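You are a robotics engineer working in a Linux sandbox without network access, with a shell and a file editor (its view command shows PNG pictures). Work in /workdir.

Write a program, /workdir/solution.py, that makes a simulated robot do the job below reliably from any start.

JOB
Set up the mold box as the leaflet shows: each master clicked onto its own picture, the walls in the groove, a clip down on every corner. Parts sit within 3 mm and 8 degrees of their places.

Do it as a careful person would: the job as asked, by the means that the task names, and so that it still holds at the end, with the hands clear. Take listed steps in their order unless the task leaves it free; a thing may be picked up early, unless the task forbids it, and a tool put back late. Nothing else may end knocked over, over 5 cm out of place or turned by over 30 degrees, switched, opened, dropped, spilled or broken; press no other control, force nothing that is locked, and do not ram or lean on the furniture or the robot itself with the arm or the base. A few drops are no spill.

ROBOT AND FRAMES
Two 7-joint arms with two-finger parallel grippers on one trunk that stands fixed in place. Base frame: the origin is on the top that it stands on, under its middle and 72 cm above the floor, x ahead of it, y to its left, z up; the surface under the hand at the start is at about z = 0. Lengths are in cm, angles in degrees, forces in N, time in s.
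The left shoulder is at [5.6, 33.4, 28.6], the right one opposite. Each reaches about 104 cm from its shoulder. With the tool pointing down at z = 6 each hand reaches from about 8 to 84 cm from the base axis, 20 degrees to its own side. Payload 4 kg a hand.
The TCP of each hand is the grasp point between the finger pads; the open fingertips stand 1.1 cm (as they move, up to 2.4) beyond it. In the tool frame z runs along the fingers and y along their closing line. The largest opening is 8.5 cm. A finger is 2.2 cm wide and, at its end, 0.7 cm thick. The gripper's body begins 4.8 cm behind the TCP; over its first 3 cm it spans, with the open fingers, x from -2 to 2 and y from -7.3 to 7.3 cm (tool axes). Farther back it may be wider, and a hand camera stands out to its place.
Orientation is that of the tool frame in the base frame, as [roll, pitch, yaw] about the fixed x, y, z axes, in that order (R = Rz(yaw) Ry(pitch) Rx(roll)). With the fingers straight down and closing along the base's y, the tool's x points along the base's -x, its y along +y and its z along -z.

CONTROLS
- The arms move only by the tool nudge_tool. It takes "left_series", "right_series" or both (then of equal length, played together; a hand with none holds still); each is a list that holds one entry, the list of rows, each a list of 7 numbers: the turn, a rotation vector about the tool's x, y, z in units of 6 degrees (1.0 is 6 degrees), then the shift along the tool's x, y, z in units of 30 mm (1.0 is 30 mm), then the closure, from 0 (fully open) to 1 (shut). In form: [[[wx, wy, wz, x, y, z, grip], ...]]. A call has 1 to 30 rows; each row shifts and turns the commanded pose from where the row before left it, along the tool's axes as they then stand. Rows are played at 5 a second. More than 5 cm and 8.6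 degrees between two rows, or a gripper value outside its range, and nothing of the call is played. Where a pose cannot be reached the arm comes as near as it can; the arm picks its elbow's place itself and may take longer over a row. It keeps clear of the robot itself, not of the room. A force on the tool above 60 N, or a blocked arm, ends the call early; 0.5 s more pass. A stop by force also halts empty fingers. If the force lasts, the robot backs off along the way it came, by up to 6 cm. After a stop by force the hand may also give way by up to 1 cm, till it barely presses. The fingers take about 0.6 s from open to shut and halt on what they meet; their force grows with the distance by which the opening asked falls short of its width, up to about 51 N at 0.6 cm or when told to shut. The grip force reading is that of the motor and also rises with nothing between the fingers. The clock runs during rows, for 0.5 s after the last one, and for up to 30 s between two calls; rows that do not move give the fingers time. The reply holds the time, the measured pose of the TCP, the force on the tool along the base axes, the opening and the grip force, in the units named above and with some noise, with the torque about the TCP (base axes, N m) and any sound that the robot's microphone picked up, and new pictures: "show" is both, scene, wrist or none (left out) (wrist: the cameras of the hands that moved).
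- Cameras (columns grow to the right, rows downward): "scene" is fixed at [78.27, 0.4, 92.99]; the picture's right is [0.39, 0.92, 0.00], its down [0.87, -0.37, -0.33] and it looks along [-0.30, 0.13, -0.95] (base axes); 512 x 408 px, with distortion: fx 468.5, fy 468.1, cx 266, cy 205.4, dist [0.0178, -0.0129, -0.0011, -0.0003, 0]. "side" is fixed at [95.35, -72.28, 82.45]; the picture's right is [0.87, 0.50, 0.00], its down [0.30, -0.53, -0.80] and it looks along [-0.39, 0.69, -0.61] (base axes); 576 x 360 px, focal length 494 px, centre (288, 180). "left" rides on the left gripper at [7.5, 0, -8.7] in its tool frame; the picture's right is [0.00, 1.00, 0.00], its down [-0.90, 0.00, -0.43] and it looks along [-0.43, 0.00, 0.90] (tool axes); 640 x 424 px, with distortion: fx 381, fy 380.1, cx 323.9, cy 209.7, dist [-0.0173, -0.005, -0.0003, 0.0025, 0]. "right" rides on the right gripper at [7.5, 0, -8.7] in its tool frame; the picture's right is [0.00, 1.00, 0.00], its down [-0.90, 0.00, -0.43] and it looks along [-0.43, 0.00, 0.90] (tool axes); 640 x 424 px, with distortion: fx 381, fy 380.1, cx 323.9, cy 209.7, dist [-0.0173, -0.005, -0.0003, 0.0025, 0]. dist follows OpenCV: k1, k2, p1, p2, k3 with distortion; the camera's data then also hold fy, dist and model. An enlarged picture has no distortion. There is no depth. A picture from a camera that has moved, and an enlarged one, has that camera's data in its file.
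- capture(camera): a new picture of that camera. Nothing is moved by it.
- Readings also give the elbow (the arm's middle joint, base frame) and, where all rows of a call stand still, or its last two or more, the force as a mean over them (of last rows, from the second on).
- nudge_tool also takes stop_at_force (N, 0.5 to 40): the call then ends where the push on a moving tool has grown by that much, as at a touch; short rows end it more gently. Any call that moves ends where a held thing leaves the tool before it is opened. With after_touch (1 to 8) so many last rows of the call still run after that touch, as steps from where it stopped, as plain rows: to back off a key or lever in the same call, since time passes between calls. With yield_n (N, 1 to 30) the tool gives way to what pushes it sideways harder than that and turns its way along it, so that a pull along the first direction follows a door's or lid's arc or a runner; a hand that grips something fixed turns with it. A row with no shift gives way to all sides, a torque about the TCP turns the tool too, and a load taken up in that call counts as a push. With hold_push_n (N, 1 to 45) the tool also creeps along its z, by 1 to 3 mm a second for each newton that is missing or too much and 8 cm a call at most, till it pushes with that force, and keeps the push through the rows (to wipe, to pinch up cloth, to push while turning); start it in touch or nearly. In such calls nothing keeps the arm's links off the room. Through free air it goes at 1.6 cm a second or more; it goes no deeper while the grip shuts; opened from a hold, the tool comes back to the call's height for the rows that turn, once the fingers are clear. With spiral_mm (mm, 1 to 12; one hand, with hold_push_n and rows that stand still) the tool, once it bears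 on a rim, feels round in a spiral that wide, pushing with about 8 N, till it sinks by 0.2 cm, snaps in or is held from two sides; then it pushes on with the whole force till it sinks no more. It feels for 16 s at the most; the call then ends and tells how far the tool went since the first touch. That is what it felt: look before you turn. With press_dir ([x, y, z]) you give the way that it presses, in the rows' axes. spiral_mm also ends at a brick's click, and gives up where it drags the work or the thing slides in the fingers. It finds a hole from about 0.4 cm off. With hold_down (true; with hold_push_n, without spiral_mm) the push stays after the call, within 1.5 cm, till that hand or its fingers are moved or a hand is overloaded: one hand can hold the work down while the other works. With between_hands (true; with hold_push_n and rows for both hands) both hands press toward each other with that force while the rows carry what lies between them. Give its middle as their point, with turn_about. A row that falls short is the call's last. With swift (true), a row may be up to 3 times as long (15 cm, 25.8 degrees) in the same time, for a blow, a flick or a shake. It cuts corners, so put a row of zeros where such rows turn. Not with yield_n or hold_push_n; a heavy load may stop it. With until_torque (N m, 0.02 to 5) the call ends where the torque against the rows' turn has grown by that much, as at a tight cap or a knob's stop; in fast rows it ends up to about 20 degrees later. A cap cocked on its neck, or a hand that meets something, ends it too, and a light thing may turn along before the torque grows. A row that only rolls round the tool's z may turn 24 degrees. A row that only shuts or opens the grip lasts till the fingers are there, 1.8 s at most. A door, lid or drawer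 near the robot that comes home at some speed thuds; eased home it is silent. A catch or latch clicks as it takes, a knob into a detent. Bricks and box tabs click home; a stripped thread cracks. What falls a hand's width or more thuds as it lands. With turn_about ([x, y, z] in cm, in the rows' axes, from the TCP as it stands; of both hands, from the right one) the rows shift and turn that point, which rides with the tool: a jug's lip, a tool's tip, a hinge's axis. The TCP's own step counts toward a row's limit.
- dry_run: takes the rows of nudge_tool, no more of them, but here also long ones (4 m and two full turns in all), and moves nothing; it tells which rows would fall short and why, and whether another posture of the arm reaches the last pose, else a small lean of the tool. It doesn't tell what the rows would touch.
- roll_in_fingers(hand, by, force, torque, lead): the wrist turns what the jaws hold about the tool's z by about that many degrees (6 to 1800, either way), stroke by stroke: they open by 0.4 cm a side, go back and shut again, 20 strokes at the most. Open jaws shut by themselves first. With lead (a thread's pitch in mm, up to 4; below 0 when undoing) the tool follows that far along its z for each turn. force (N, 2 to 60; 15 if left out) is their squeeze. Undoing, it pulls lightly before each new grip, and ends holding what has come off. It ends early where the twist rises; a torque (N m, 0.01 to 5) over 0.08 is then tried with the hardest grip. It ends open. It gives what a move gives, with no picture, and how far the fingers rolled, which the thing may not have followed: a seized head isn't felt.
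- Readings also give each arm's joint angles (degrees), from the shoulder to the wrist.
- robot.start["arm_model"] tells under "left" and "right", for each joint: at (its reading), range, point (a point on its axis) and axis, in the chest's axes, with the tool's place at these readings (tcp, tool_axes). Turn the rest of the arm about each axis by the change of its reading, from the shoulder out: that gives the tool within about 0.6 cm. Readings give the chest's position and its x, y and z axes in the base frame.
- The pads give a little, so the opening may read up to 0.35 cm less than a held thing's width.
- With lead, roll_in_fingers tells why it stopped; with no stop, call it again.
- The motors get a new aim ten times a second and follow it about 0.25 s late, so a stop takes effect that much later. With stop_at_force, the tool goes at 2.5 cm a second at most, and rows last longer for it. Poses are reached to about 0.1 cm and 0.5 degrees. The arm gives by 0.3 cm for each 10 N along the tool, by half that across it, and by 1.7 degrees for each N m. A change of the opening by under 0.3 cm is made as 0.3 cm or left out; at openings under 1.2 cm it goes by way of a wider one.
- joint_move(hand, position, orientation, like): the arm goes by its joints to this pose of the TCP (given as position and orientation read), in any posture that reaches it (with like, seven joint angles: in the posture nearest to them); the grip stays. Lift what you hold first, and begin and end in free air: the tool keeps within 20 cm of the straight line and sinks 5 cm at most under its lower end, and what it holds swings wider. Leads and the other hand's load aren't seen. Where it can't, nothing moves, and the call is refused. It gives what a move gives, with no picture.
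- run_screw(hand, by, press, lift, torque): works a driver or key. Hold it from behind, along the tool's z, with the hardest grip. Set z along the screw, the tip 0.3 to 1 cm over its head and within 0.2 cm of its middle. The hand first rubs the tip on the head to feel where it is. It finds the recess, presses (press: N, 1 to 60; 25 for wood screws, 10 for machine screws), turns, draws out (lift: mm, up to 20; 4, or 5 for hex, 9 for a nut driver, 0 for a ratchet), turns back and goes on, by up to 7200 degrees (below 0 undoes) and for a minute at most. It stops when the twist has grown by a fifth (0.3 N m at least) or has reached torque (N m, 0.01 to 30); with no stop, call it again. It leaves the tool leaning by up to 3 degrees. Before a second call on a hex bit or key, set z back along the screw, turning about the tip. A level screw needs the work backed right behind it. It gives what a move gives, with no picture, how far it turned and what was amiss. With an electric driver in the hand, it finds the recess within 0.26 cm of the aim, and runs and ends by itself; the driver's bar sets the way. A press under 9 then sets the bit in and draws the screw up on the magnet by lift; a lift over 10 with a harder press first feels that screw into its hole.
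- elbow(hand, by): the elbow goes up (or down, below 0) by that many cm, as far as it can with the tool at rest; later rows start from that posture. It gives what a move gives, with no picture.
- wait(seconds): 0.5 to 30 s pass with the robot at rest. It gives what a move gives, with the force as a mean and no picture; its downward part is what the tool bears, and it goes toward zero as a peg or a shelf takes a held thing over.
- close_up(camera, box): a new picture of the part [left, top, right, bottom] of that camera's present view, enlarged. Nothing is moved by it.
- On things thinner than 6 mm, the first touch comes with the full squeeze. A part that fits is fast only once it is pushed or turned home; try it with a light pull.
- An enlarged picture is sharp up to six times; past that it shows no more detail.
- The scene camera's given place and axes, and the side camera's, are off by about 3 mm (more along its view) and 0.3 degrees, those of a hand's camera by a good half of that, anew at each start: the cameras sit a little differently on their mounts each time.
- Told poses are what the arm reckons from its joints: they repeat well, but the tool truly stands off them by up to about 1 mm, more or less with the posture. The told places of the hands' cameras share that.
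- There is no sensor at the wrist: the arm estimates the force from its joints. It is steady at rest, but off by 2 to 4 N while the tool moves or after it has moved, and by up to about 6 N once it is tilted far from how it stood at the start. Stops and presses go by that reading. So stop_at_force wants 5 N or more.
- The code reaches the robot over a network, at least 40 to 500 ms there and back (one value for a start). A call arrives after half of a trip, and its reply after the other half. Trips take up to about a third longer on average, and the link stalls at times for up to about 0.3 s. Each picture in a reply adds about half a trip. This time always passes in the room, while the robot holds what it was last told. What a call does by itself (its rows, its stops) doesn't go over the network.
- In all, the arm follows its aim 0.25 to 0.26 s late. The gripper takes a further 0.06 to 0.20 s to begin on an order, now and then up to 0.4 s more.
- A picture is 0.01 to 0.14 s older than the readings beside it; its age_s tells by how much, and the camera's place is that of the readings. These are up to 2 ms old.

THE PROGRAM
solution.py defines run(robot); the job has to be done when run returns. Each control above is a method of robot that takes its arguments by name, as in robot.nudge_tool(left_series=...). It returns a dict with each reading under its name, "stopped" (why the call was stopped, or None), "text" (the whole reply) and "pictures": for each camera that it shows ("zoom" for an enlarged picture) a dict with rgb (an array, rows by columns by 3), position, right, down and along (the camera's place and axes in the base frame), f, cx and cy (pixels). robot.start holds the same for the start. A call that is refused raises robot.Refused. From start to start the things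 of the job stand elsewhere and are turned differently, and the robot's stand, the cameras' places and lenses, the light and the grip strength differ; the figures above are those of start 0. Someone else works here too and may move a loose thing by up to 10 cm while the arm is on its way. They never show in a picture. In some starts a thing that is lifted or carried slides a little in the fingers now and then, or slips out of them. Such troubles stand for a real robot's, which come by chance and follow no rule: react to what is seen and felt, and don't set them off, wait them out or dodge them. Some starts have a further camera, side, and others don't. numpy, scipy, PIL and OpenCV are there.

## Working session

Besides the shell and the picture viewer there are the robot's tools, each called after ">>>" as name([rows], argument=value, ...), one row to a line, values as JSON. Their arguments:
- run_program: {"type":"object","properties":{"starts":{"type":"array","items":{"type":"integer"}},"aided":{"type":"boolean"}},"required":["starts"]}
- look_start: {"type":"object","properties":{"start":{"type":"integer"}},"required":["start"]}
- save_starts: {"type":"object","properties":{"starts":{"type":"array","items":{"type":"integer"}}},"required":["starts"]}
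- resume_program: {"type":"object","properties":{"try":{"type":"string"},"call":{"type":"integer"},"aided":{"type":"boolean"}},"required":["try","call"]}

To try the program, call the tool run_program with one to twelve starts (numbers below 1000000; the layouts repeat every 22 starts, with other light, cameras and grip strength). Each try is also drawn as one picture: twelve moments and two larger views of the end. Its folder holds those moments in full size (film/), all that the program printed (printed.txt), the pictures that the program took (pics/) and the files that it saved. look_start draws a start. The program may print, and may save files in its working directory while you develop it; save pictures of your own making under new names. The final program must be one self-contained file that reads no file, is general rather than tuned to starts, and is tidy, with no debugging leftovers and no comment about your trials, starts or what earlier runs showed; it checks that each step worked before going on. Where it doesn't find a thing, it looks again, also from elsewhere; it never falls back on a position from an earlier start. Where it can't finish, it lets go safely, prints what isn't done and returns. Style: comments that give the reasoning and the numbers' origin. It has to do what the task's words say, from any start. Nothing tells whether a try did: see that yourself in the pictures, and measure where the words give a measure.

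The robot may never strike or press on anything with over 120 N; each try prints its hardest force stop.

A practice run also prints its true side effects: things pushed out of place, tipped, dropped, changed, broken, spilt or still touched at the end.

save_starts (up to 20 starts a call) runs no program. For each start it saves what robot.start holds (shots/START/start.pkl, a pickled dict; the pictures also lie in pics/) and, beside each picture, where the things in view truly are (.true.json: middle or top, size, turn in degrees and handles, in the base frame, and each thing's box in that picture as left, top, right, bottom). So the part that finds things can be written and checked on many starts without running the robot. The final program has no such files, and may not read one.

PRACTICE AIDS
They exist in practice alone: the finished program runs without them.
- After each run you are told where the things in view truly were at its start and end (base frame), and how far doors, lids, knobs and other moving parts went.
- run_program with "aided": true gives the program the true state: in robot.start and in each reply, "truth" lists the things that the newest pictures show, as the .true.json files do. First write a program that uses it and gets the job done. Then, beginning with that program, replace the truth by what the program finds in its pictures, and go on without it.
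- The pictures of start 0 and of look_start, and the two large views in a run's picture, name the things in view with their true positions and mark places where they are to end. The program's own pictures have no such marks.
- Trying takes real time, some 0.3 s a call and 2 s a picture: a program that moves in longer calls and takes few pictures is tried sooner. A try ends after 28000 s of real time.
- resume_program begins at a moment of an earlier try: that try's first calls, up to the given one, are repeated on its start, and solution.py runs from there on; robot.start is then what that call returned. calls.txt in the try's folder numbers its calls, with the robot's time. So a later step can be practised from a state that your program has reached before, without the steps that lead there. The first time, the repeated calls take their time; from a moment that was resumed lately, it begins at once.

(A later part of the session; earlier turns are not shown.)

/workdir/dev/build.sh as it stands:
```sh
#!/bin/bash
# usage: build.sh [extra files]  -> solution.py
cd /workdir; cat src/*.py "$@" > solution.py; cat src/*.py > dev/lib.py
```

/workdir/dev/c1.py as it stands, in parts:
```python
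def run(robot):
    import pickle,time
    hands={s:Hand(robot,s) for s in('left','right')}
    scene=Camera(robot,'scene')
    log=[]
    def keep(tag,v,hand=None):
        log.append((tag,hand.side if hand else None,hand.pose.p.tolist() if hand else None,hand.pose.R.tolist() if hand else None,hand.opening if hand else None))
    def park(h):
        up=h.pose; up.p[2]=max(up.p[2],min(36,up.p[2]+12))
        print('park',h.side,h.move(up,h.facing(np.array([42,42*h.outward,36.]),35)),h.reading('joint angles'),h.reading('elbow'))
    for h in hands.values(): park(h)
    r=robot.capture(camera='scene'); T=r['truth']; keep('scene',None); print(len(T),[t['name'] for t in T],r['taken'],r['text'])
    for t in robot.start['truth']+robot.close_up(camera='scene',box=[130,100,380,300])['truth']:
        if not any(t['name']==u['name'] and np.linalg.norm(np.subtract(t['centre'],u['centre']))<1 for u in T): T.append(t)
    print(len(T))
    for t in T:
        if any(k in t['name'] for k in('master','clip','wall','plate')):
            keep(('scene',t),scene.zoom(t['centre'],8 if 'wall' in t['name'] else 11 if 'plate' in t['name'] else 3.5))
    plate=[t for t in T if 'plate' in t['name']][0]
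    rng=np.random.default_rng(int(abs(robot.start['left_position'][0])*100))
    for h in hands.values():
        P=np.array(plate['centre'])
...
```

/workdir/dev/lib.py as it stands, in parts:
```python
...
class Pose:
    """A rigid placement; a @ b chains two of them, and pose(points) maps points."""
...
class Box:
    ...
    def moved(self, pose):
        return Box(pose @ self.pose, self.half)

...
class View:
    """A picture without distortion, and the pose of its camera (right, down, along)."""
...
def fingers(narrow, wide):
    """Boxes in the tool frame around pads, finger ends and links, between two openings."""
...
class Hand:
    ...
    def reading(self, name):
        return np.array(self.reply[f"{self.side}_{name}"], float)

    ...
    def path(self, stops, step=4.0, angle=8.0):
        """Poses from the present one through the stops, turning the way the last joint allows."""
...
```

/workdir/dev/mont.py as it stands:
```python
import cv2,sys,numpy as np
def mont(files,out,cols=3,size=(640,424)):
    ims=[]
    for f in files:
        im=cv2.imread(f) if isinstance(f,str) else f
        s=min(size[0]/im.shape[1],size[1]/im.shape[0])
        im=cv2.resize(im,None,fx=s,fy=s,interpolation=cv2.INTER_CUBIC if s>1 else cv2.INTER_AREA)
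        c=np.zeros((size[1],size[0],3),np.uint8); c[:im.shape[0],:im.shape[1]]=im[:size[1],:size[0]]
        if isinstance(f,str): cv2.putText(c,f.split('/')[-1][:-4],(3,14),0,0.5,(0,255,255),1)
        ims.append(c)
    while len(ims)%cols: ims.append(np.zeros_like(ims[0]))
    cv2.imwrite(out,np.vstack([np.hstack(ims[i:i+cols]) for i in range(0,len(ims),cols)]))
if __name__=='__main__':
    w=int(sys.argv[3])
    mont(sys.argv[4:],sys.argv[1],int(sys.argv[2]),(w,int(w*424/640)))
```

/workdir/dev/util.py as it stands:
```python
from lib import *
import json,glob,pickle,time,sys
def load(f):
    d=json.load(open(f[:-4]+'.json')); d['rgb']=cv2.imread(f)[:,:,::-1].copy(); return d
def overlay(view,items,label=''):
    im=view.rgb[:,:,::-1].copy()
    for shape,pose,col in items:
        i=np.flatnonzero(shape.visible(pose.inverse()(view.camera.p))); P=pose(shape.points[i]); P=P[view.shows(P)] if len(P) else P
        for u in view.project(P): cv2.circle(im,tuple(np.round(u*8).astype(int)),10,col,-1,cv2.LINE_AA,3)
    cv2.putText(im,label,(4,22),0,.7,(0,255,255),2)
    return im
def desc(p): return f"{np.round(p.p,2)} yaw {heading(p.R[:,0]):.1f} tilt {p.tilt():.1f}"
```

```bash
cd /workdir; python - <<'E'
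s=open('dev/c1.py').read()
s=s.replace("    import pickle,time\n","    import pickle,time,builtins\n    LOG=open('log.txt','w'); print=lambda *a:builtins.print(*a,file=LOG,flush=True)\n")
s=s.replace("    for h in hands.values(): park(h)\n","""    for h in hands.values():
        park(h)
        h.reply=robot.joint_move(hand=h.side,position=h.reading('position').tolist(),orientation=h.reading('orientation').tolist(),like=[-13,8,0,88,0,84,145]); print('jm',h.reply['text'])
""")
open('dev/c1.py','w').write(s)
E
dev/build.sh dev/c1.py; ls runs/012_start43
```

```text
calls.txt
film
film.png
log.pkl
pics
printed.txt
solution.py
```

>>> run_program(starts=[52,53,54,55,56,57,58,59,60,61,65], aided=true)

```text
start 52: the program ran to its end; ended at 106 s after 74 calls; force stops 0; side effects: none; picture: runs/013_start52/film.png
truly, at the start (base frame, cm): long wall middle [50.5, -19.0, 3.4], turned 90.0 degrees; long wall middle [43.5, -19.0, 3.4], turned 90.0 degrees; short wall middle [44.0, 15.5, 3.4], turned -180.0 degrees; short wall middle [44.0, 22.5, 3.4], turned -180.0 degrees; corner clip middle [57.6, 26.7, 1.8], turned 86.0 degrees; corner clip middle [35.5, 13.2, 1.8], turned -167.0 degrees; corner clip middle [37.9, 0.2, 1.8], turned 59.0 degrees; corner clip middle [55.7, 12.5, 1.8], turned -3.0 degrees; heart master middle [35.7, -21.4, 1.6], turned 159.0 degrees; star master middle [66.9, 17.4, 0.6], turned -95.0 degrees; drop master middle [64.8, -4.8, 1.6], turned 15.0 degrees; mold base plate middle [50.0, 0.0, 2.0], turned 90.0 degrees; mold kit board middle [49.0, 0.0, 1.2], turned 90.0 degrees; mold box leaflet middle [20.1, 6.3, 13.3], turned 93.0 degrees
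truly, at the end (base frame, cm): long wall middle [50.5, -19.0, 3.4], turned 90.0 degrees; long wall middle [43.5, -19.0, 3.4], turned 90.0 degrees; short wall middle [44.0, 15.5, 3.4], turned -180.0 degrees; short wall middle [44.0, 22.5, 3.4], turned -180.0 degrees; corner clip middle [57.6, 26.7, 1.8], turned 86.0 degrees; corner clip middle [35.5, 13.2, 1.8], turned -167.0 degrees; corner clip middle [37.9, 0.2, 1.8], turned 59.0 degrees; corner clip middle [55.7, 12.5, 1.8], turned -3.0 degrees; heart master middle [35.7, -21.4, 1.6], turned 159.0 degrees; star master middle [66.9, 17.4, 0.6], turned -95.0 degrees; drop master middle [64.8, -4.8, 1.6], turned 15.0 degrees

start 53: the program ran to its end; ended at 102 s after 74 calls; force stops 0; side effects: none; picture: runs/013_start53/film.png
truly, at the start (base frame, cm): long wall middle [50.5, -19.0, 3.4], turned 90.0 degrees; long wall middle [43.5, -19.0, 3.4], turned 90.0 degrees; short wall middle [44.0, 15.5, 3.4], turned -180.0 degrees; short wall middle [44.0, 22.5, 3.4], turned -180.0 degrees; corner clip middle [64.4, 6.3, 1.8], turned -90.0 degrees; corner clip middle [58.6, 12.9, 1.8], turned 138.0 degrees; corner clip middle [47.1, -10.9, 1.8], turned -16.0 degrees; corner clip middle [41.3, 0.4, 1.8], turned 67.0 degrees; heart master middle [63.3, -8.2, 1.6], turned 2.0 degrees; star master middle [38.6, -26.7, 1.6], turned 77.0 degrees; drop master middle [35.1, -4.0, 1.6], turned -122.0 degrees; mold base plate middle [50.0, 0.0, 2.0], turned 90.0 degrees; mold kit board middle [49.0, 0.0, 1.2], turned 90.0 degrees; mold box leaflet middle [17.0, 2.7, 13.3], turned 91.0 degrees
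truly, at the end (base frame, cm): long wall middle [50.5, -19.0, 3.4], turned 90.0 degrees; long wall middle [43.5, -19.0, 3.4], turned 90.0 degrees; short wall middle [44.0, 15.5, 3.4], turned -180.0 degrees; short wall middle [44.0, 22.5, 3.4], turned -180.0 degrees; corner clip middle [64.4, 6.3, 1.8], turned -90.0 degrees; corner clip middle [58.6, 12.9, 1.8], turned 138.0 degrees; corner clip middle [47.1, -10.9, 1.8], turned -16.0 degrees; corner clip middle [41.3, 0.4, 1.8], turned 67.0 degrees; heart master middle [63.3, -8.2, 1.6], turned 2.0 degrees; star master middle [38.6, -26.7, 1.6], turned 77.0 degrees; drop master middle [35.1, -4.0, 1.6], turned -122.0 degrees

start 54: the program ran to its end; ended at 98 s after 75 calls; force stops 0; side effects: none; picture: runs/013_start54/film.png
truly, at the start (base frame, cm): long wall middle [50.5, -29.0, 3.4], turned 90.0 degrees; long wall middle [43.5, -29.0, 3.4], turned 90.0 degrees; short wall middle [44.0, 5.5, 3.4], turned -180.0 degrees; short wall middle [44.0, 12.5, 3.4], turned -180.0 degrees; corner clip middle [62.4, 19.1, 1.8], turned -141.0 degrees; corner clip middle [39.5, -5.3, 1.8], turned -163.0 degrees; corner clip middle [66.7, 6.2, 1.3], turned 82.0 degrees; corner clip middle [59.8, 11.3, 1.8], turned -49.0 degrees; heart master middle [66.1, -23.7, 1.1], turned 112.0 degrees; star master middle [63.8, -5.0, 1.6], turned -162.0 degrees; drop master middle [37.5, -24.3, 1.6], turned 32.0 degrees; mold base plate middle [50.0, -10.0, 2.0], turned 90.0 degrees; mold box leaflet middle [17.8, 0.7, 13.3], turned 94.0 degrees; mold kit board middle [49.0, -10.0, 1.2], turned 90.0 degrees
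truly, at the end (base frame, cm): long wall middle [50.5, -29.0, 3.4], turned 90.0 degrees; long wall middle [43.5, -29.0, 3.4], turned 90.0 degrees; short wall middle [44.0, 5.5, 3.4], turned -180.0 degrees; short wall middle [44.0, 12.5, 3.4], turned -180.0 degrees; corner clip middle [62.4, 19.1, 1.8], turned -141.0 degrees; corner clip middle [39.5, -5.3, 1.8], turned -163.0 degrees; corner clip middle [66.7, 6.2, 1.3], turned 82.0 degrees; corner clip middle [59.8, 11.3, 1.8], turned -49.0 degrees; heart master middle [66.1, -23.7, 1.1], turned 112.0 degrees; star master middle [63.8, -5.0, 1.6], turned -162.0 degrees; drop master middle [37.5, -24.3, 1.6], turned 32.0 degrees

start 55: the program ran to its end; ended at 109 s after 75 calls; force stops 0; side effects: none; picture: runs/013_start55/film.png
truly, at the start (base frame, cm): long wall middle [50.5, -24.0, 3.4], turned 90.0 degrees; long wall middle [43.5, -24.0, 3.4], turned 90.0 degrees; short wall middle [44.0, 10.5, 3.4], turned -180.0 degrees; short wall middle [44.0, 17.5, 3.4], turned -180.0 degrees; corner clip middle [64.0, 4.7, 1.8], turned -103.0 degrees; corner clip middle [41.7, 21.4, 1.8], turned -56.0 degrees; corner clip middle [37.6, 2.5, 1.8], turned -114.0 degrees; corner clip middle [35.6, 11.0, 1.8], turned 175.0 degrees; heart master middle [55.6, -33.2, 1.6], turned -123.0 degrees; star master middle [66.8, 13.1, 0.6], turned 18.0 degrees; drop master middle [40.2, -30.1, 1.6], turned 140.0 degrees; mold base plate middle [50.0, -5.0, 2.0], turned 90.0 degrees; mold box leaflet middle [20.2, 3.4, 13.3], turned 91.0 degrees; mold kit board middle [49.0, -5.0, 1.2], turned 90.0 degrees
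truly, at the end (base frame, cm): long wall middle [50.5, -24.0, 3.4], turned 90.0 degrees; long wall middle [43.5, -24.0, 3.4], turned 90.0 degrees; short wall middle [44.0, 10.5, 3.4], turned -180.0 degrees; short wall middle [44.0, 17.5, 3.4], turned -180.0 degrees; corner clip middle [64.0, 4.7, 1.8], turned -103.0 degrees; corner clip middle [41.7, 21.4, 1.8], turned -56.0 degrees; corner clip middle [37.6, 2.5, 1.8], turned -114.0 degrees; corner clip middle [35.6, 11.0, 1.8], turned 175.0 degrees; heart master middle [55.6, -33.2, 1.6], turned -123.0 degrees; star master middle [66.8, 13.1, 0.6], turned 18.0 degrees; drop master middle [40.2, -30.1, 1.6], turned 140.0 degrees

start 56: the program ran to its end; ended at 100 s after 74 calls; force stops 0; side effects: none; picture: runs/013_start56/film.png
truly, at the start (base frame, cm): long wall middle [50.5, -19.0, 3.4], turned 90.0 degrees; long wall middle [43.5, -19.0, 3.4], turned 90.0 degrees; short wall middle [44.0, 15.5, 3.4], turned -180.0 degrees; short wall middle [44.0, 22.5, 3.4], turned -180.0 degrees; corner clip middle [53.9, 14.9, 1.8], turned -52.0 degrees; corner clip middle [55.7, 27.3, 1.8], turned -38.0 degrees; corner clip middle [38.5, 9.2, 1.8], turned 26.0 degrees; corner clip middle [44.2, 30.7, 1.5], turned 145.0 degrees; heart master middle [43.6, -28.6, 1.6], turned 103.0 degrees; star master middle [67.0, -9.6, 0.6], turned -46.0 degrees; drop master middle [64.8, -24.8, 1.6], turned -141.0 degrees; mold base plate middle [50.0, 0.0, 2.0], turned 90.0 degrees; mold kit board middle [49.0, 0.0, 1.2], turned 90.0 degrees; mold box leaflet middle [18.7, 3.8, 13.3], turned 86.0 degrees
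truly, at the end (base frame, cm): long wall middle [50.5, -19.0, 3.4], turned 90.0 degrees; long wall middle [43.5, -19.0, 3.4], turned 90.0 degrees; short wall middle [44.0, 15.5, 3.4], turned -180.0 degrees; short wall middle [44.0, 22.5, 3.4], turned -180.0 degrees; corner clip middle [53.9, 14.9, 1.8], turned -52.0 degrees; corner clip middle [55.7, 27.3, 1.8], turned -38.0 degrees; corner clip middle [38.5, 9.2, 1.8], turned 26.0 degrees; corner clip middle [44.2, 30.7, 1.5], turned 145.0 degrees; heart master middle [43.6, -28.6, 1.6], turned 103.0 degrees; star master middle [67.0, -9.6, 0.6], turned -46.0 degrees; drop master middle [64.8, -24.8, 1.6], turned -141.0 degrees

start 57: the program ran to its end; ended at 105 s after 74 calls; force stops 0; side effects: none; picture: runs/013_start57/film.png
truly, at the start (base frame, cm): long wall middle [50.5, -9.0, 3.4], turned 90.0 degrees; long wall middle [43.5, -9.0, 3.4], turned 90.0 degrees; short wall middle [44.0, 25.5, 3.4], turned -180.0 degrees; short wall middle [44.0, 32.5, 3.4], turned -180.0 degrees; corner clip middle [66.5, -1.3, 0.8], turned 178.0 degrees; corner clip middle [60.9, 37.5, 1.8], turned 15.0 degrees; corner clip middle [33.9, 26.8, 1.8], turned 52.0 degrees; corner clip middle [38.2, 42.0, 1.3], turned 76.0 degrees; heart master middle [36.4, 6.3, 1.6], turned 134.0 degrees; star master middle [39.3, 0.7, 1.6], turned 38.0 degrees; drop master middle [47.2, -11.0, 1.6], turned 9.0 degrees; mold base plate middle [50.0, 10.0, 2.0], turned 90.0 degrees; mold kit board middle [49.0, 10.0, 1.2], turned 90.0 degrees; mold box leaflet middle [18.7, 0.9, 13.3], turned 93.0 degrees
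truly, at the end (base frame, cm): long wall middle [50.5, -9.0, 3.4], turned 90.0 degrees; long wall middle [43.5, -9.0, 3.4], turned 90.0 degrees; short wall middle [44.0, 25.5, 3.4], turned -180.0 degrees; short wall middle [44.0, 32.5, 3.4], turned -180.0 degrees; corner clip middle [66.5, -1.3, 0.8], turned 178.0 degrees; corner clip middle [60.9, 37.5, 1.8], turned 15.0 degrees; corner clip middle [33.9, 26.8, 1.8], turned 52.0 degrees; corner clip middle [38.2, 42.0, 1.3], turned 76.0 degrees; heart master middle [36.4, 6.3, 1.6], turned 134.0 degrees; star master middle [39.3, 0.7, 1.6], turned 38.0 degrees; drop master middle [47.2, -11.0, 1.6], turned 9.0 degrees

start 58: the program ran to its end; ended at 116 s after 76 calls; force stops 0; side effects: none; picture: runs/013_start58/film.png
truly, at the start (base frame, cm): long wall middle [29.3, -13.8, 3.4], turned 45.0 degrees; long wall middle [24.4, -8.8, 3.4], turned 45.0 degrees; short wall middle [49.1, 15.2, 3.4], turned 135.0 degrees; short wall middle [54.1, 20.2, 3.4], turned 135.0 degrees; corner clip middle [48.0, 25.7, 1.8], turned 49.0 degrees; corner clip middle [68.9, 15.8, 1.8], turned -90.0 degrees; corner clip middle [40.5, -14.6, 1.8], turned 26.0 degrees; corner clip middle [54.9, -11.4, 1.3], turned -157.0 degrees; heart master middle [37.6, -20.8, 1.6], turned 151.0 degrees; star master middle [68.1, 5.0, 1.6], turned 53.0 degrees; drop master middle [45.1, 12.2, 1.6], turned -116.0 degrees; mold box leaflet middle [26.9, 29.0, 13.3], turned 50.0 degrees; mold base plate middle [42.4, 0.0, 2.0], turned 45.0 degrees; mold kit board middle [41.7, 0.7, 1.2], turned 45.0 degrees
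truly, at the end (base frame, cm): long wall middle [29.3, -13.8, 3.4], turned 45.0 degrees; long wall middle [24.4, -8.8, 3.4], turned 45.0 degrees; short wall middle [49.1, 15.2, 3.4], turned 135.0 degrees; short wall middle [54.1, 20.2, 3.4], turned 135.0 degrees; corner clip middle [48.0, 25.7, 1.8], turned 49.0 degrees; corner clip middle [68.9, 15.8, 1.8], turned -90.0 degrees; corner clip middle [40.5, -14.6, 1.8], turned 26.0 degrees; corner clip middle [54.9, -11.4, 1.3], turned -157.0 degrees; heart master middle [37.6, -20.8, 1.6], turned 151.0 degrees; star master middle [68.1, 5.0, 1.6], turned 53.0 degrees; drop master middle [45.1, 12.2, 1.6], turned -116.0 degrees; mold box leaflet middle [26.9, 29.0, 13.3], turned 50.0 degrees

start 59: the program ran to its end; ended at 95 s after 74 calls; force stops 0; side effects: none; picture: runs/013_start59/film.png
truly, at the start (base frame, cm): long wall middle [50.5, -19.0, 3.4], turned 90.0 degrees; long wall middle [43.5, -19.0, 3.4], turned 90.0 degrees; short wall middle [44.0, 15.5, 3.4], turned -180.0 degrees; short wall middle [44.0, 22.5, 3.4], turned -180.0 degrees; corner clip middle [40.1, 9.4, 1.8], turned -63.0 degrees; corner clip middle [42.7, 29.6, 1.8], turned 38.0 degrees; corner clip middle [38.6, -2.2, 1.8], turned 120.0 degrees; corner clip middle [67.0, 3.5, 0.8], turned 49.0 degrees; heart master middle [65.7, -28.1, 1.2], turned -91.0 degrees; star master middle [54.0, -16.3, 1.6], turned 62.0 degrees; drop master middle [39.8, -26.0, 1.6], turned 47.0 degrees; mold base plate middle [50.0, 0.0, 2.0], turned 90.0 degrees; mold kit board middle [49.0, 0.0, 1.2], turned 90.0 degrees; mold box leaflet middle [17.1, 4.8, 13.3], turned 92.0 degrees
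truly, at the end (base frame, cm): long wall middle [50.5, -19.0, 3.4], turned 90.0 degrees; long wall middle [43.5, -19.0, 3.4], turned 90.0 degrees; short wall middle [44.0, 15.5, 3.4], turned -180.0 degrees; short wall middle [44.0, 22.5, 3.4], turned -180.0 degrees; corner clip middle [40.1, 9.4, 1.8], turned -63.0 degrees; corner clip middle [42.7, 29.6, 1.8], turned 38.0 degrees; corner clip middle [38.6, -2.2, 1.8], turned 120.0 degrees; corner clip middle [67.0, 3.5, 0.8], turned 49.0 degrees; heart master middle [65.7, -28.1, 1.2], turned -91.0 degrees; star master middle [54.0, -16.3, 1.6], turned 62.0 degrees; drop master middle [39.8, -26.0, 1.6], turned 47.0 degrees

start 60: the program ran to its end; ended at 106 s after 75 calls; force stops 0; side effects: none; picture: runs/013_start60/film.png
truly, at the start (base frame, cm): long wall middle [50.5, -9.0, 3.4], turned 90.0 degrees; long wall middle [43.5, -9.0, 3.4], turned 90.0 degrees; short wall middle [44.0, 25.5, 3.4], turned -180.0 degrees; short wall middle [44.0, 32.5, 3.4], turned -180.0 degrees; corner clip middle [45.1, 21.8, 1.8], turned 38.0 degrees; corner clip middle [61.7, 33.3, 1.8], turned 96.0 degrees; corner clip middle [67.0, 22.2, 0.8], turned -151.0 degrees; corner clip middle [48.7, 28.9, 1.8], turned -37.0 degrees; heart master middle [36.1, -10.3, 1.6], turned -146.0 degrees; star master middle [57.4, 22.2, 1.6], turned 89.0 degrees; drop master middle [63.3, -3.3, 1.6], turned -34.0 degrees; mold box leaflet middle [20.9, 1.3, 13.3], turned 91.0 degrees; mold base plate middle [50.0, 10.0, 2.0], turned 90.0 degrees; mold kit board middle [49.0, 10.0, 1.2], turned 90.0 degrees
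truly, at the end (base frame, cm): long wall middle [50.5, -9.0, 3.4], turned 90.0 degrees; long wall middle [43.5, -9.0, 3.4], turned 90.0 degrees; short wall middle [44.0, 25.5, 3.4], turned -180.0 degrees; short wall middle [44.0, 32.5, 3.4], turned -180.0 degrees; corner clip middle [45.1, 21.8, 1.8], turned 38.0 degrees; corner clip middle [61.7, 33.3, 1.8], turned 96.0 degrees; corner clip middle [67.0, 22.2, 0.8], turned -151.0 degrees; corner clip middle [48.7, 28.9, 1.8], turned -37.0 degrees; heart master middle [36.1, -10.3, 1.6], turned -146.0 degrees; star master middle [57.4, 22.2, 1.6], turned 89.0 degrees; drop master middle [63.3, -3.3, 1.6], turned -34.0 degrees

start 61: the program ran to its end; ended at 104 s after 75 calls; force stops 0; side effects: none; picture: runs/013_start61/film.png
truly, at the start (base frame, cm): long wall middle [29.3, -13.8, 3.4], turned 45.0 degrees; long wall middle [24.4, -8.8, 3.4], turned 45.0 degrees; short wall middle [49.1, 15.2, 3.4], turned 135.0 degrees; short wall middle [54.1, 20.2, 3.4], turned 135.0 degrees; corner clip middle [51.8, 6.4, 1.8], turned 171.0 degrees; corner clip middle [57.5, -8.5, 1.4], turned -43.0 degrees; corner clip middle [54.2, -11.4, 1.3], turned -145.0 degrees; corner clip middle [40.4, 11.9, 1.8], turned -146.0 degrees; heart master middle [20.0, -8.0, 1.6], turned -158.0 degrees; star master middle [42.9, -23.3, 0.6], turned -163.0 degrees; drop master middle [27.3, 3.2, 1.6], turned -151.0 degrees; mold box leaflet middle [24.7, 27.4, 13.3], turned 47.0 degrees; mold base plate middle [42.4, 0.0, 2.0], turned 45.0 degrees; mold kit board middle [41.7, 0.7, 1.2], turned 45.0 degrees
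truly, at the end (base frame, cm): long wall middle [29.3, -13.8, 3.4], turned 45.0 degrees; long wall middle [24.4, -8.8, 3.4], turned 45.0 degrees; short wall middle [49.1, 15.2, 3.4], turned 135.0 degrees; short wall middle [54.1, 20.2, 3.4], turned 135.0 degrees; corner clip middle [51.8, 6.4, 1.8], turned 171.0 degrees; corner clip middle [57.5, -8.5, 1.4], turned -43.0 degrees; corner clip middle [54.2, -11.4, 1.3], turned -145.0 degrees; corner clip middle [40.4, 11.9, 1.8], turned -146.0 degrees; heart master middle [20.0, -8.0, 1.6], turned -158.0 degrees; star master middle [42.9, -23.3, 0.6], turned -163.0 degrees; drop master middle [27.3, 3.2, 1.6], turned -151.0 degrees; mold box leaflet middle [24.7, 27.4, 13.3], turned 47.0 degrees

start 65: the program ran to its end; ended at 110 s after 74 calls; force stops 0; side effects: none; picture: runs/013_start65/film.png
truly, at the start (base frame, cm): long wall middle [50.5, -9.0, 3.4], turned 90.0 degrees; long wall middle [43.5, -9.0, 3.4], turned 90.0 degrees; short wall middle [44.0, 25.5, 3.4], turned -180.0 degrees; short wall middle [44.0, 32.5, 3.4], turned -180.0 degrees; corner clip middle [56.6, 28.9, 1.8], turned 162.0 degrees; corner clip middle [36.3, 36.5, 1.8], turned -85.0 degrees; corner clip middle [57.7, 41.8, 1.3], turned 43.0 degrees; corner clip middle [64.6, 31.8, 1.8], turned -83.0 degrees; heart master middle [36.2, -11.4, 1.6], turned -162.0 degrees; star master middle [37.7, 12.6, 1.6], turned 44.0 degrees; drop master middle [61.3, -17.6, 1.6], turned 178.0 degrees; mold box leaflet middle [18.1, 2.6, 13.3], turned 96.0 degrees; mold base plate middle [50.0, 10.0, 2.0], turned 90.0 degrees; mold kit board middle [49.0, 10.0, 1.2], turned 90.0 degrees
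truly, at the end (base frame, cm): long wall middle [50.5, -9.0, 3.4], turned 90.0 degrees; long wall middle [43.5, -9.0, 3.4], turned 90.0 degrees; short wall middle [44.0, 25.5, 3.4], turned -180.0 degrees; short wall middle [44.0, 32.5, 3.4], turned -180.0 degrees; corner clip middle [56.6, 28.9, 1.8], turned 162.0 degrees; corner clip middle [36.3, 36.5, 1.8], turned -85.0 degrees; corner clip middle [57.7, 41.8, 1.3], turned 43.0 degrees; corner clip middle [64.6, 31.8, 1.8], turned -83.0 degrees; heart master middle [36.2, -11.4, 1.6], turned -162.0 degrees; star master middle [37.7, 12.6, 1.6], turned 44.0 degrees; drop master middle [61.3, -17.6, 1.6], turned 178.0 degrees
```

```bash
cd /workdir; head -30 runs/013_start65/log.txt | cut -c1-200; ls runs/013_start65/pics | tr '\n' ' '; cat > dev/data.py <<'E'
from util import *
import os
RUNS=sorted(glob.glob('runs/01[123]_start*'),key=lambda d:int(d.split('start')[1]))
def kind_of(t):
    n=t['name']
    return 'clip' if 'clip' in n else n.split()[0] if 'master' in n else 'plate' if 'plate' in n else n
def load_run(d):
    log,T=pickle.load(open(d+'/log.pkl','rb'))
    files=sorted(f for f in glob.glob(d+'/pics/*.png') if not os.path.basename(f).startswith('000'))
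    files.pop(1)
    assert len(files)==len(log),(d,len(files),len(log))
    return [(l,f) for l,f in zip(log,files)],T
def view_of(l,f,corr=Pose()):
    bl=[]
    if l[1]: bl=[b.moved(Pose(l[2],l[3])) for b in fingers(l[4],l[4])]
    return View(load(f),corr,bl)
E
cat > dev/t2.py <<'E'
from data import *
from mont import mont
ims=[]
for d in RUNS[:]:
    L,T=load_run(d); ims.append(L[0][1])
mont(ims,'view/a.png',6,(340,271))
E
cd /workdir; PYTHONPATH=dev:$PYTHONPATH python dev/t2.py
```

```text
park left None [-59.1  14.6 -57.9  87.   12.3  85.  132.7] [10.5  42.09 69.4 ]
jm time: 6.3
left_position: [41.95, 41.92, 35.99]
left_orientation: [180.0, -0.1, -131.8]
left_wrist_force: [1.2, 1.9, 0.2]
left_torque: [-0.27, 0.1, -0.09]
left_gripper_width: 8.52
left_grip_force: 0.0
left_joint angles: [-14.8, 7.9, -0.6, 88.1, 0.0, 84.0, 146.0]
left_elbow: [11.49, 35.01, 70.32]
right_position: [37.26, -5.27, 34.16]
right_orientation: [180.0, 0.0, -180.0]
right_wrist_force: [-0.1, 0.0, 0.0]
right_torque: [0.02, -0.02, -0.02]
right_gripper_width: 8.52
right_grip_force: 0.1
right_joint angles: [34.4, 15.0, -9.5, 82.8, 2.5, 82.3, 136.2]
right_elbow: [15.19, -27.3, 69.18]
chest position: [-0.01, -0.0, 28.55]
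chest axes: [[1.0, 0.0, 0.0], [0.0, 1.0, 0.0], [0.0, 0.0, 1.0]]
park right None [ -1.7   7.9  14.7  88.4  -2.   84.1 148. ] [ 11.9  -33.7   70.19]
jm time: 11.9
left_position: [41.95, 41.93, 35.97]
left_orientation: [180.0, -0.1, -131.8]
left_wrist_force: [1.3, 2.0, 0.2]
left_torque: [-0.29, 0.13, -0.1]
left_gripper_width: 8.52
left_grip_force: 0.2
left_joint angles: [-14.8, 8.0, -0.7, 88.1, 0.0, 84.0, 145.9]
left_elbow: [11.49, 35.01, 70.32]
000_left.json 000_left.png 000_right.json 000_right.png 000_scene.json 000_scene.png 000_side.json 000_side.png 007_scene.json 007_scene.png 008_zoom.json 008_zoom.png 009_zoom.json 009_zoom.png 010_zoom.json 010_zoom.png 011_zoom.json 011_zoom.png 012_zoom.json 012_zoom.png 013_zoom.json 013_zoom.png 014_zoom.json 014_zoom.png 015_zoom.json 015_zoom.png 016_zoom.json 016_zoom.png 017_zoom.json 017_zoom.png 018_zoom.json 018_zoom.png 020_zoom.json 020_zoom.png 021_zoom.json 021_zoom.png 023_zoom.json 023_zoom.png 026_zoom.json 026_zoom.png 028_zoom.json 028_zoom.png 031_zoom.json 031_zoom.png 034_zoom.json 034_zoom.png 039_zoom.json 039_zoom.png 044_zoom.json 044_zoom.png 049_zoom.json 049_zoom.png 054_zoom.json 054_zoom.png 059_zoom.json 059_zoom.png 065_zoom.json 065_zoom.png 068_zoom.json 068_zoom.png 070_zoom.json 070_zoom.png 073_zoom.json 073_zoom.png 076_zoom.json 076_zoom.png 081_zoom.json 081_zoom.png 086_zoom.json 086_zoom.png 
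```

View /workdir/view/a.png

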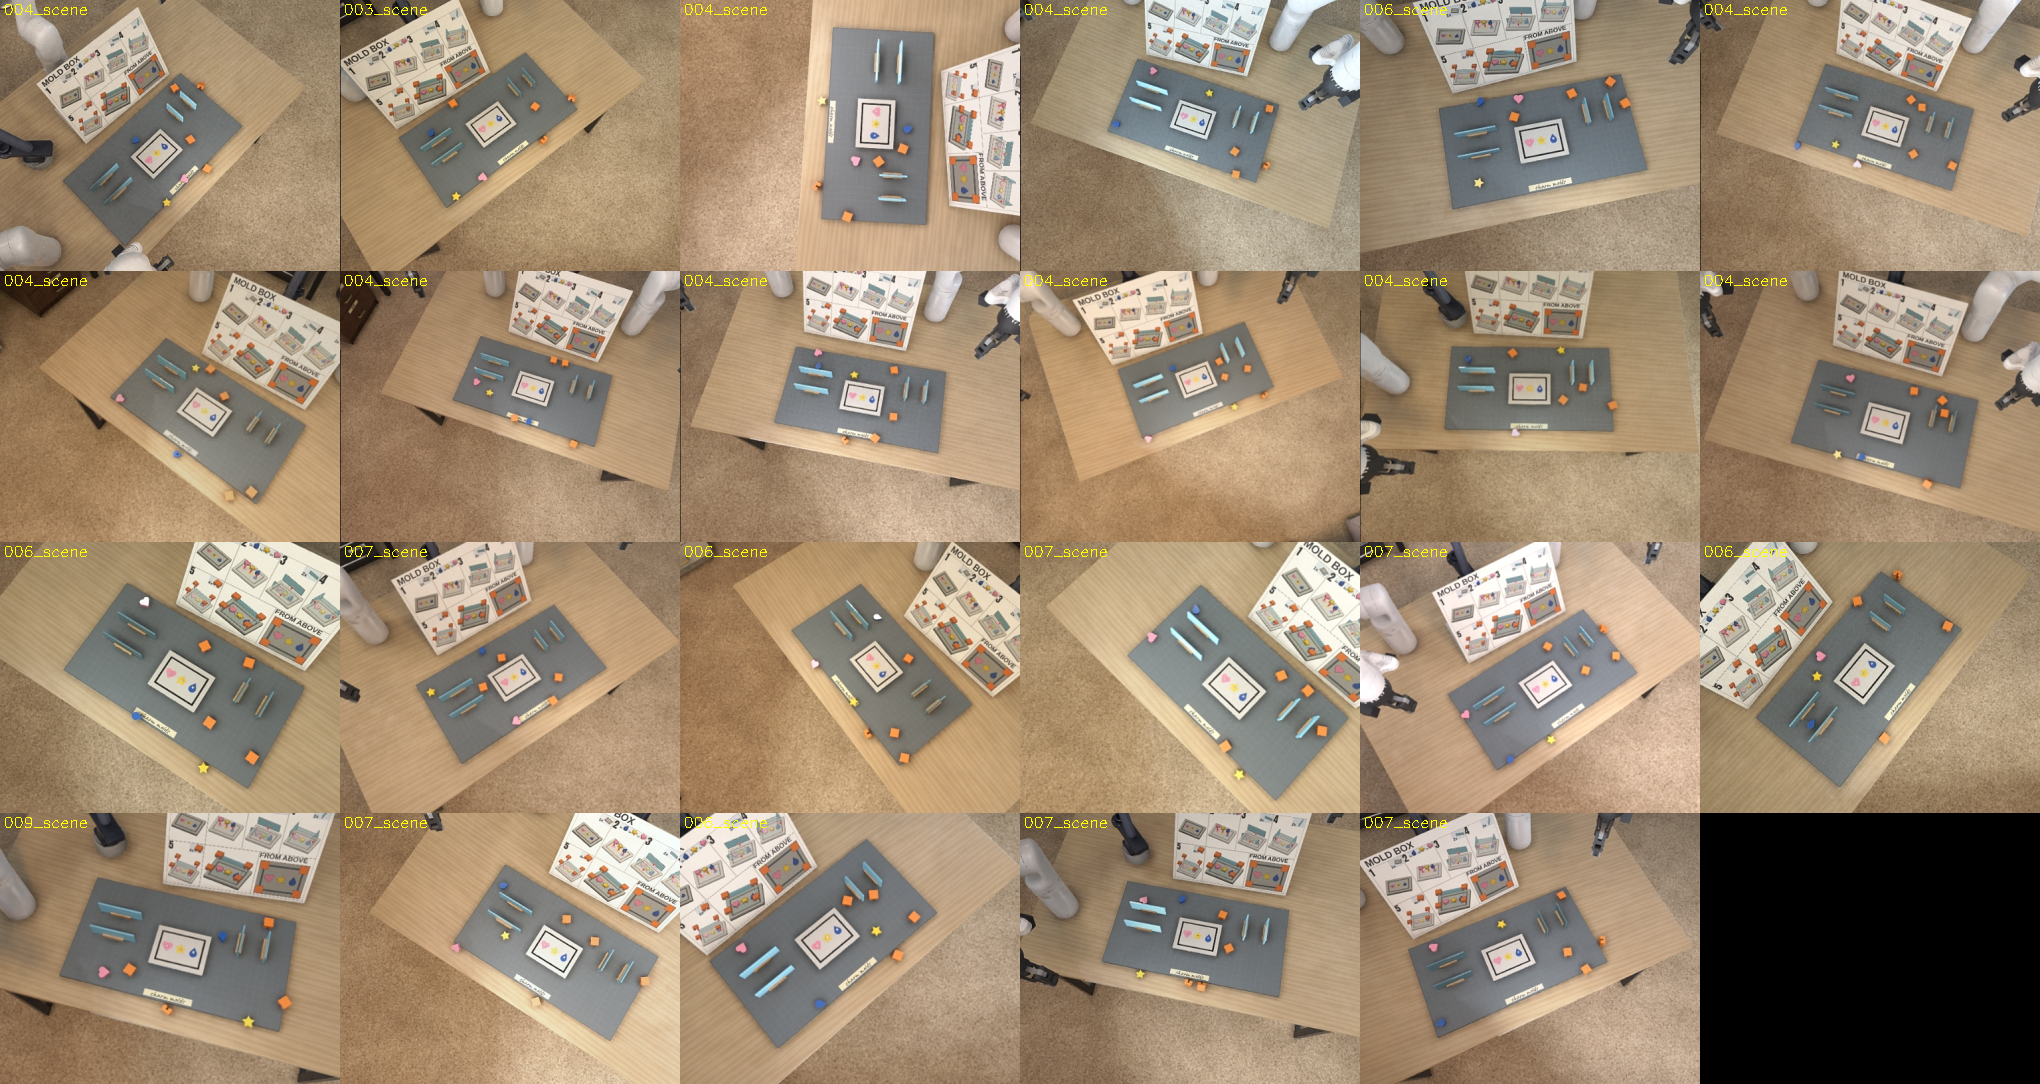

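```bash
cd /workdir; cat > dev/t2.py <<'E'
from data import *
from mont import mont
ims=[];ims2=[]
for d in RUNS[:]:
    if int(d.split('start')[1]) not in (47,48,52,54,57,59,61): continue
    L,T=load_run(d)
    ims+=[cv2.imread(f) for l,f in L if l[0][0]=='scene' and kind_of(l[0][1])!='plate']
    ims2+=[cv2.imread(f) for l,f in L if l[0][0]=='look']
mont(ims,'view/a.png',11,(180,150)); mont(ims2,'view/b.png',11,(180,130))
E
PYTHONPATH=dev:$PYTHONPATH python dev/t2.py
```

```text
(no output)
```

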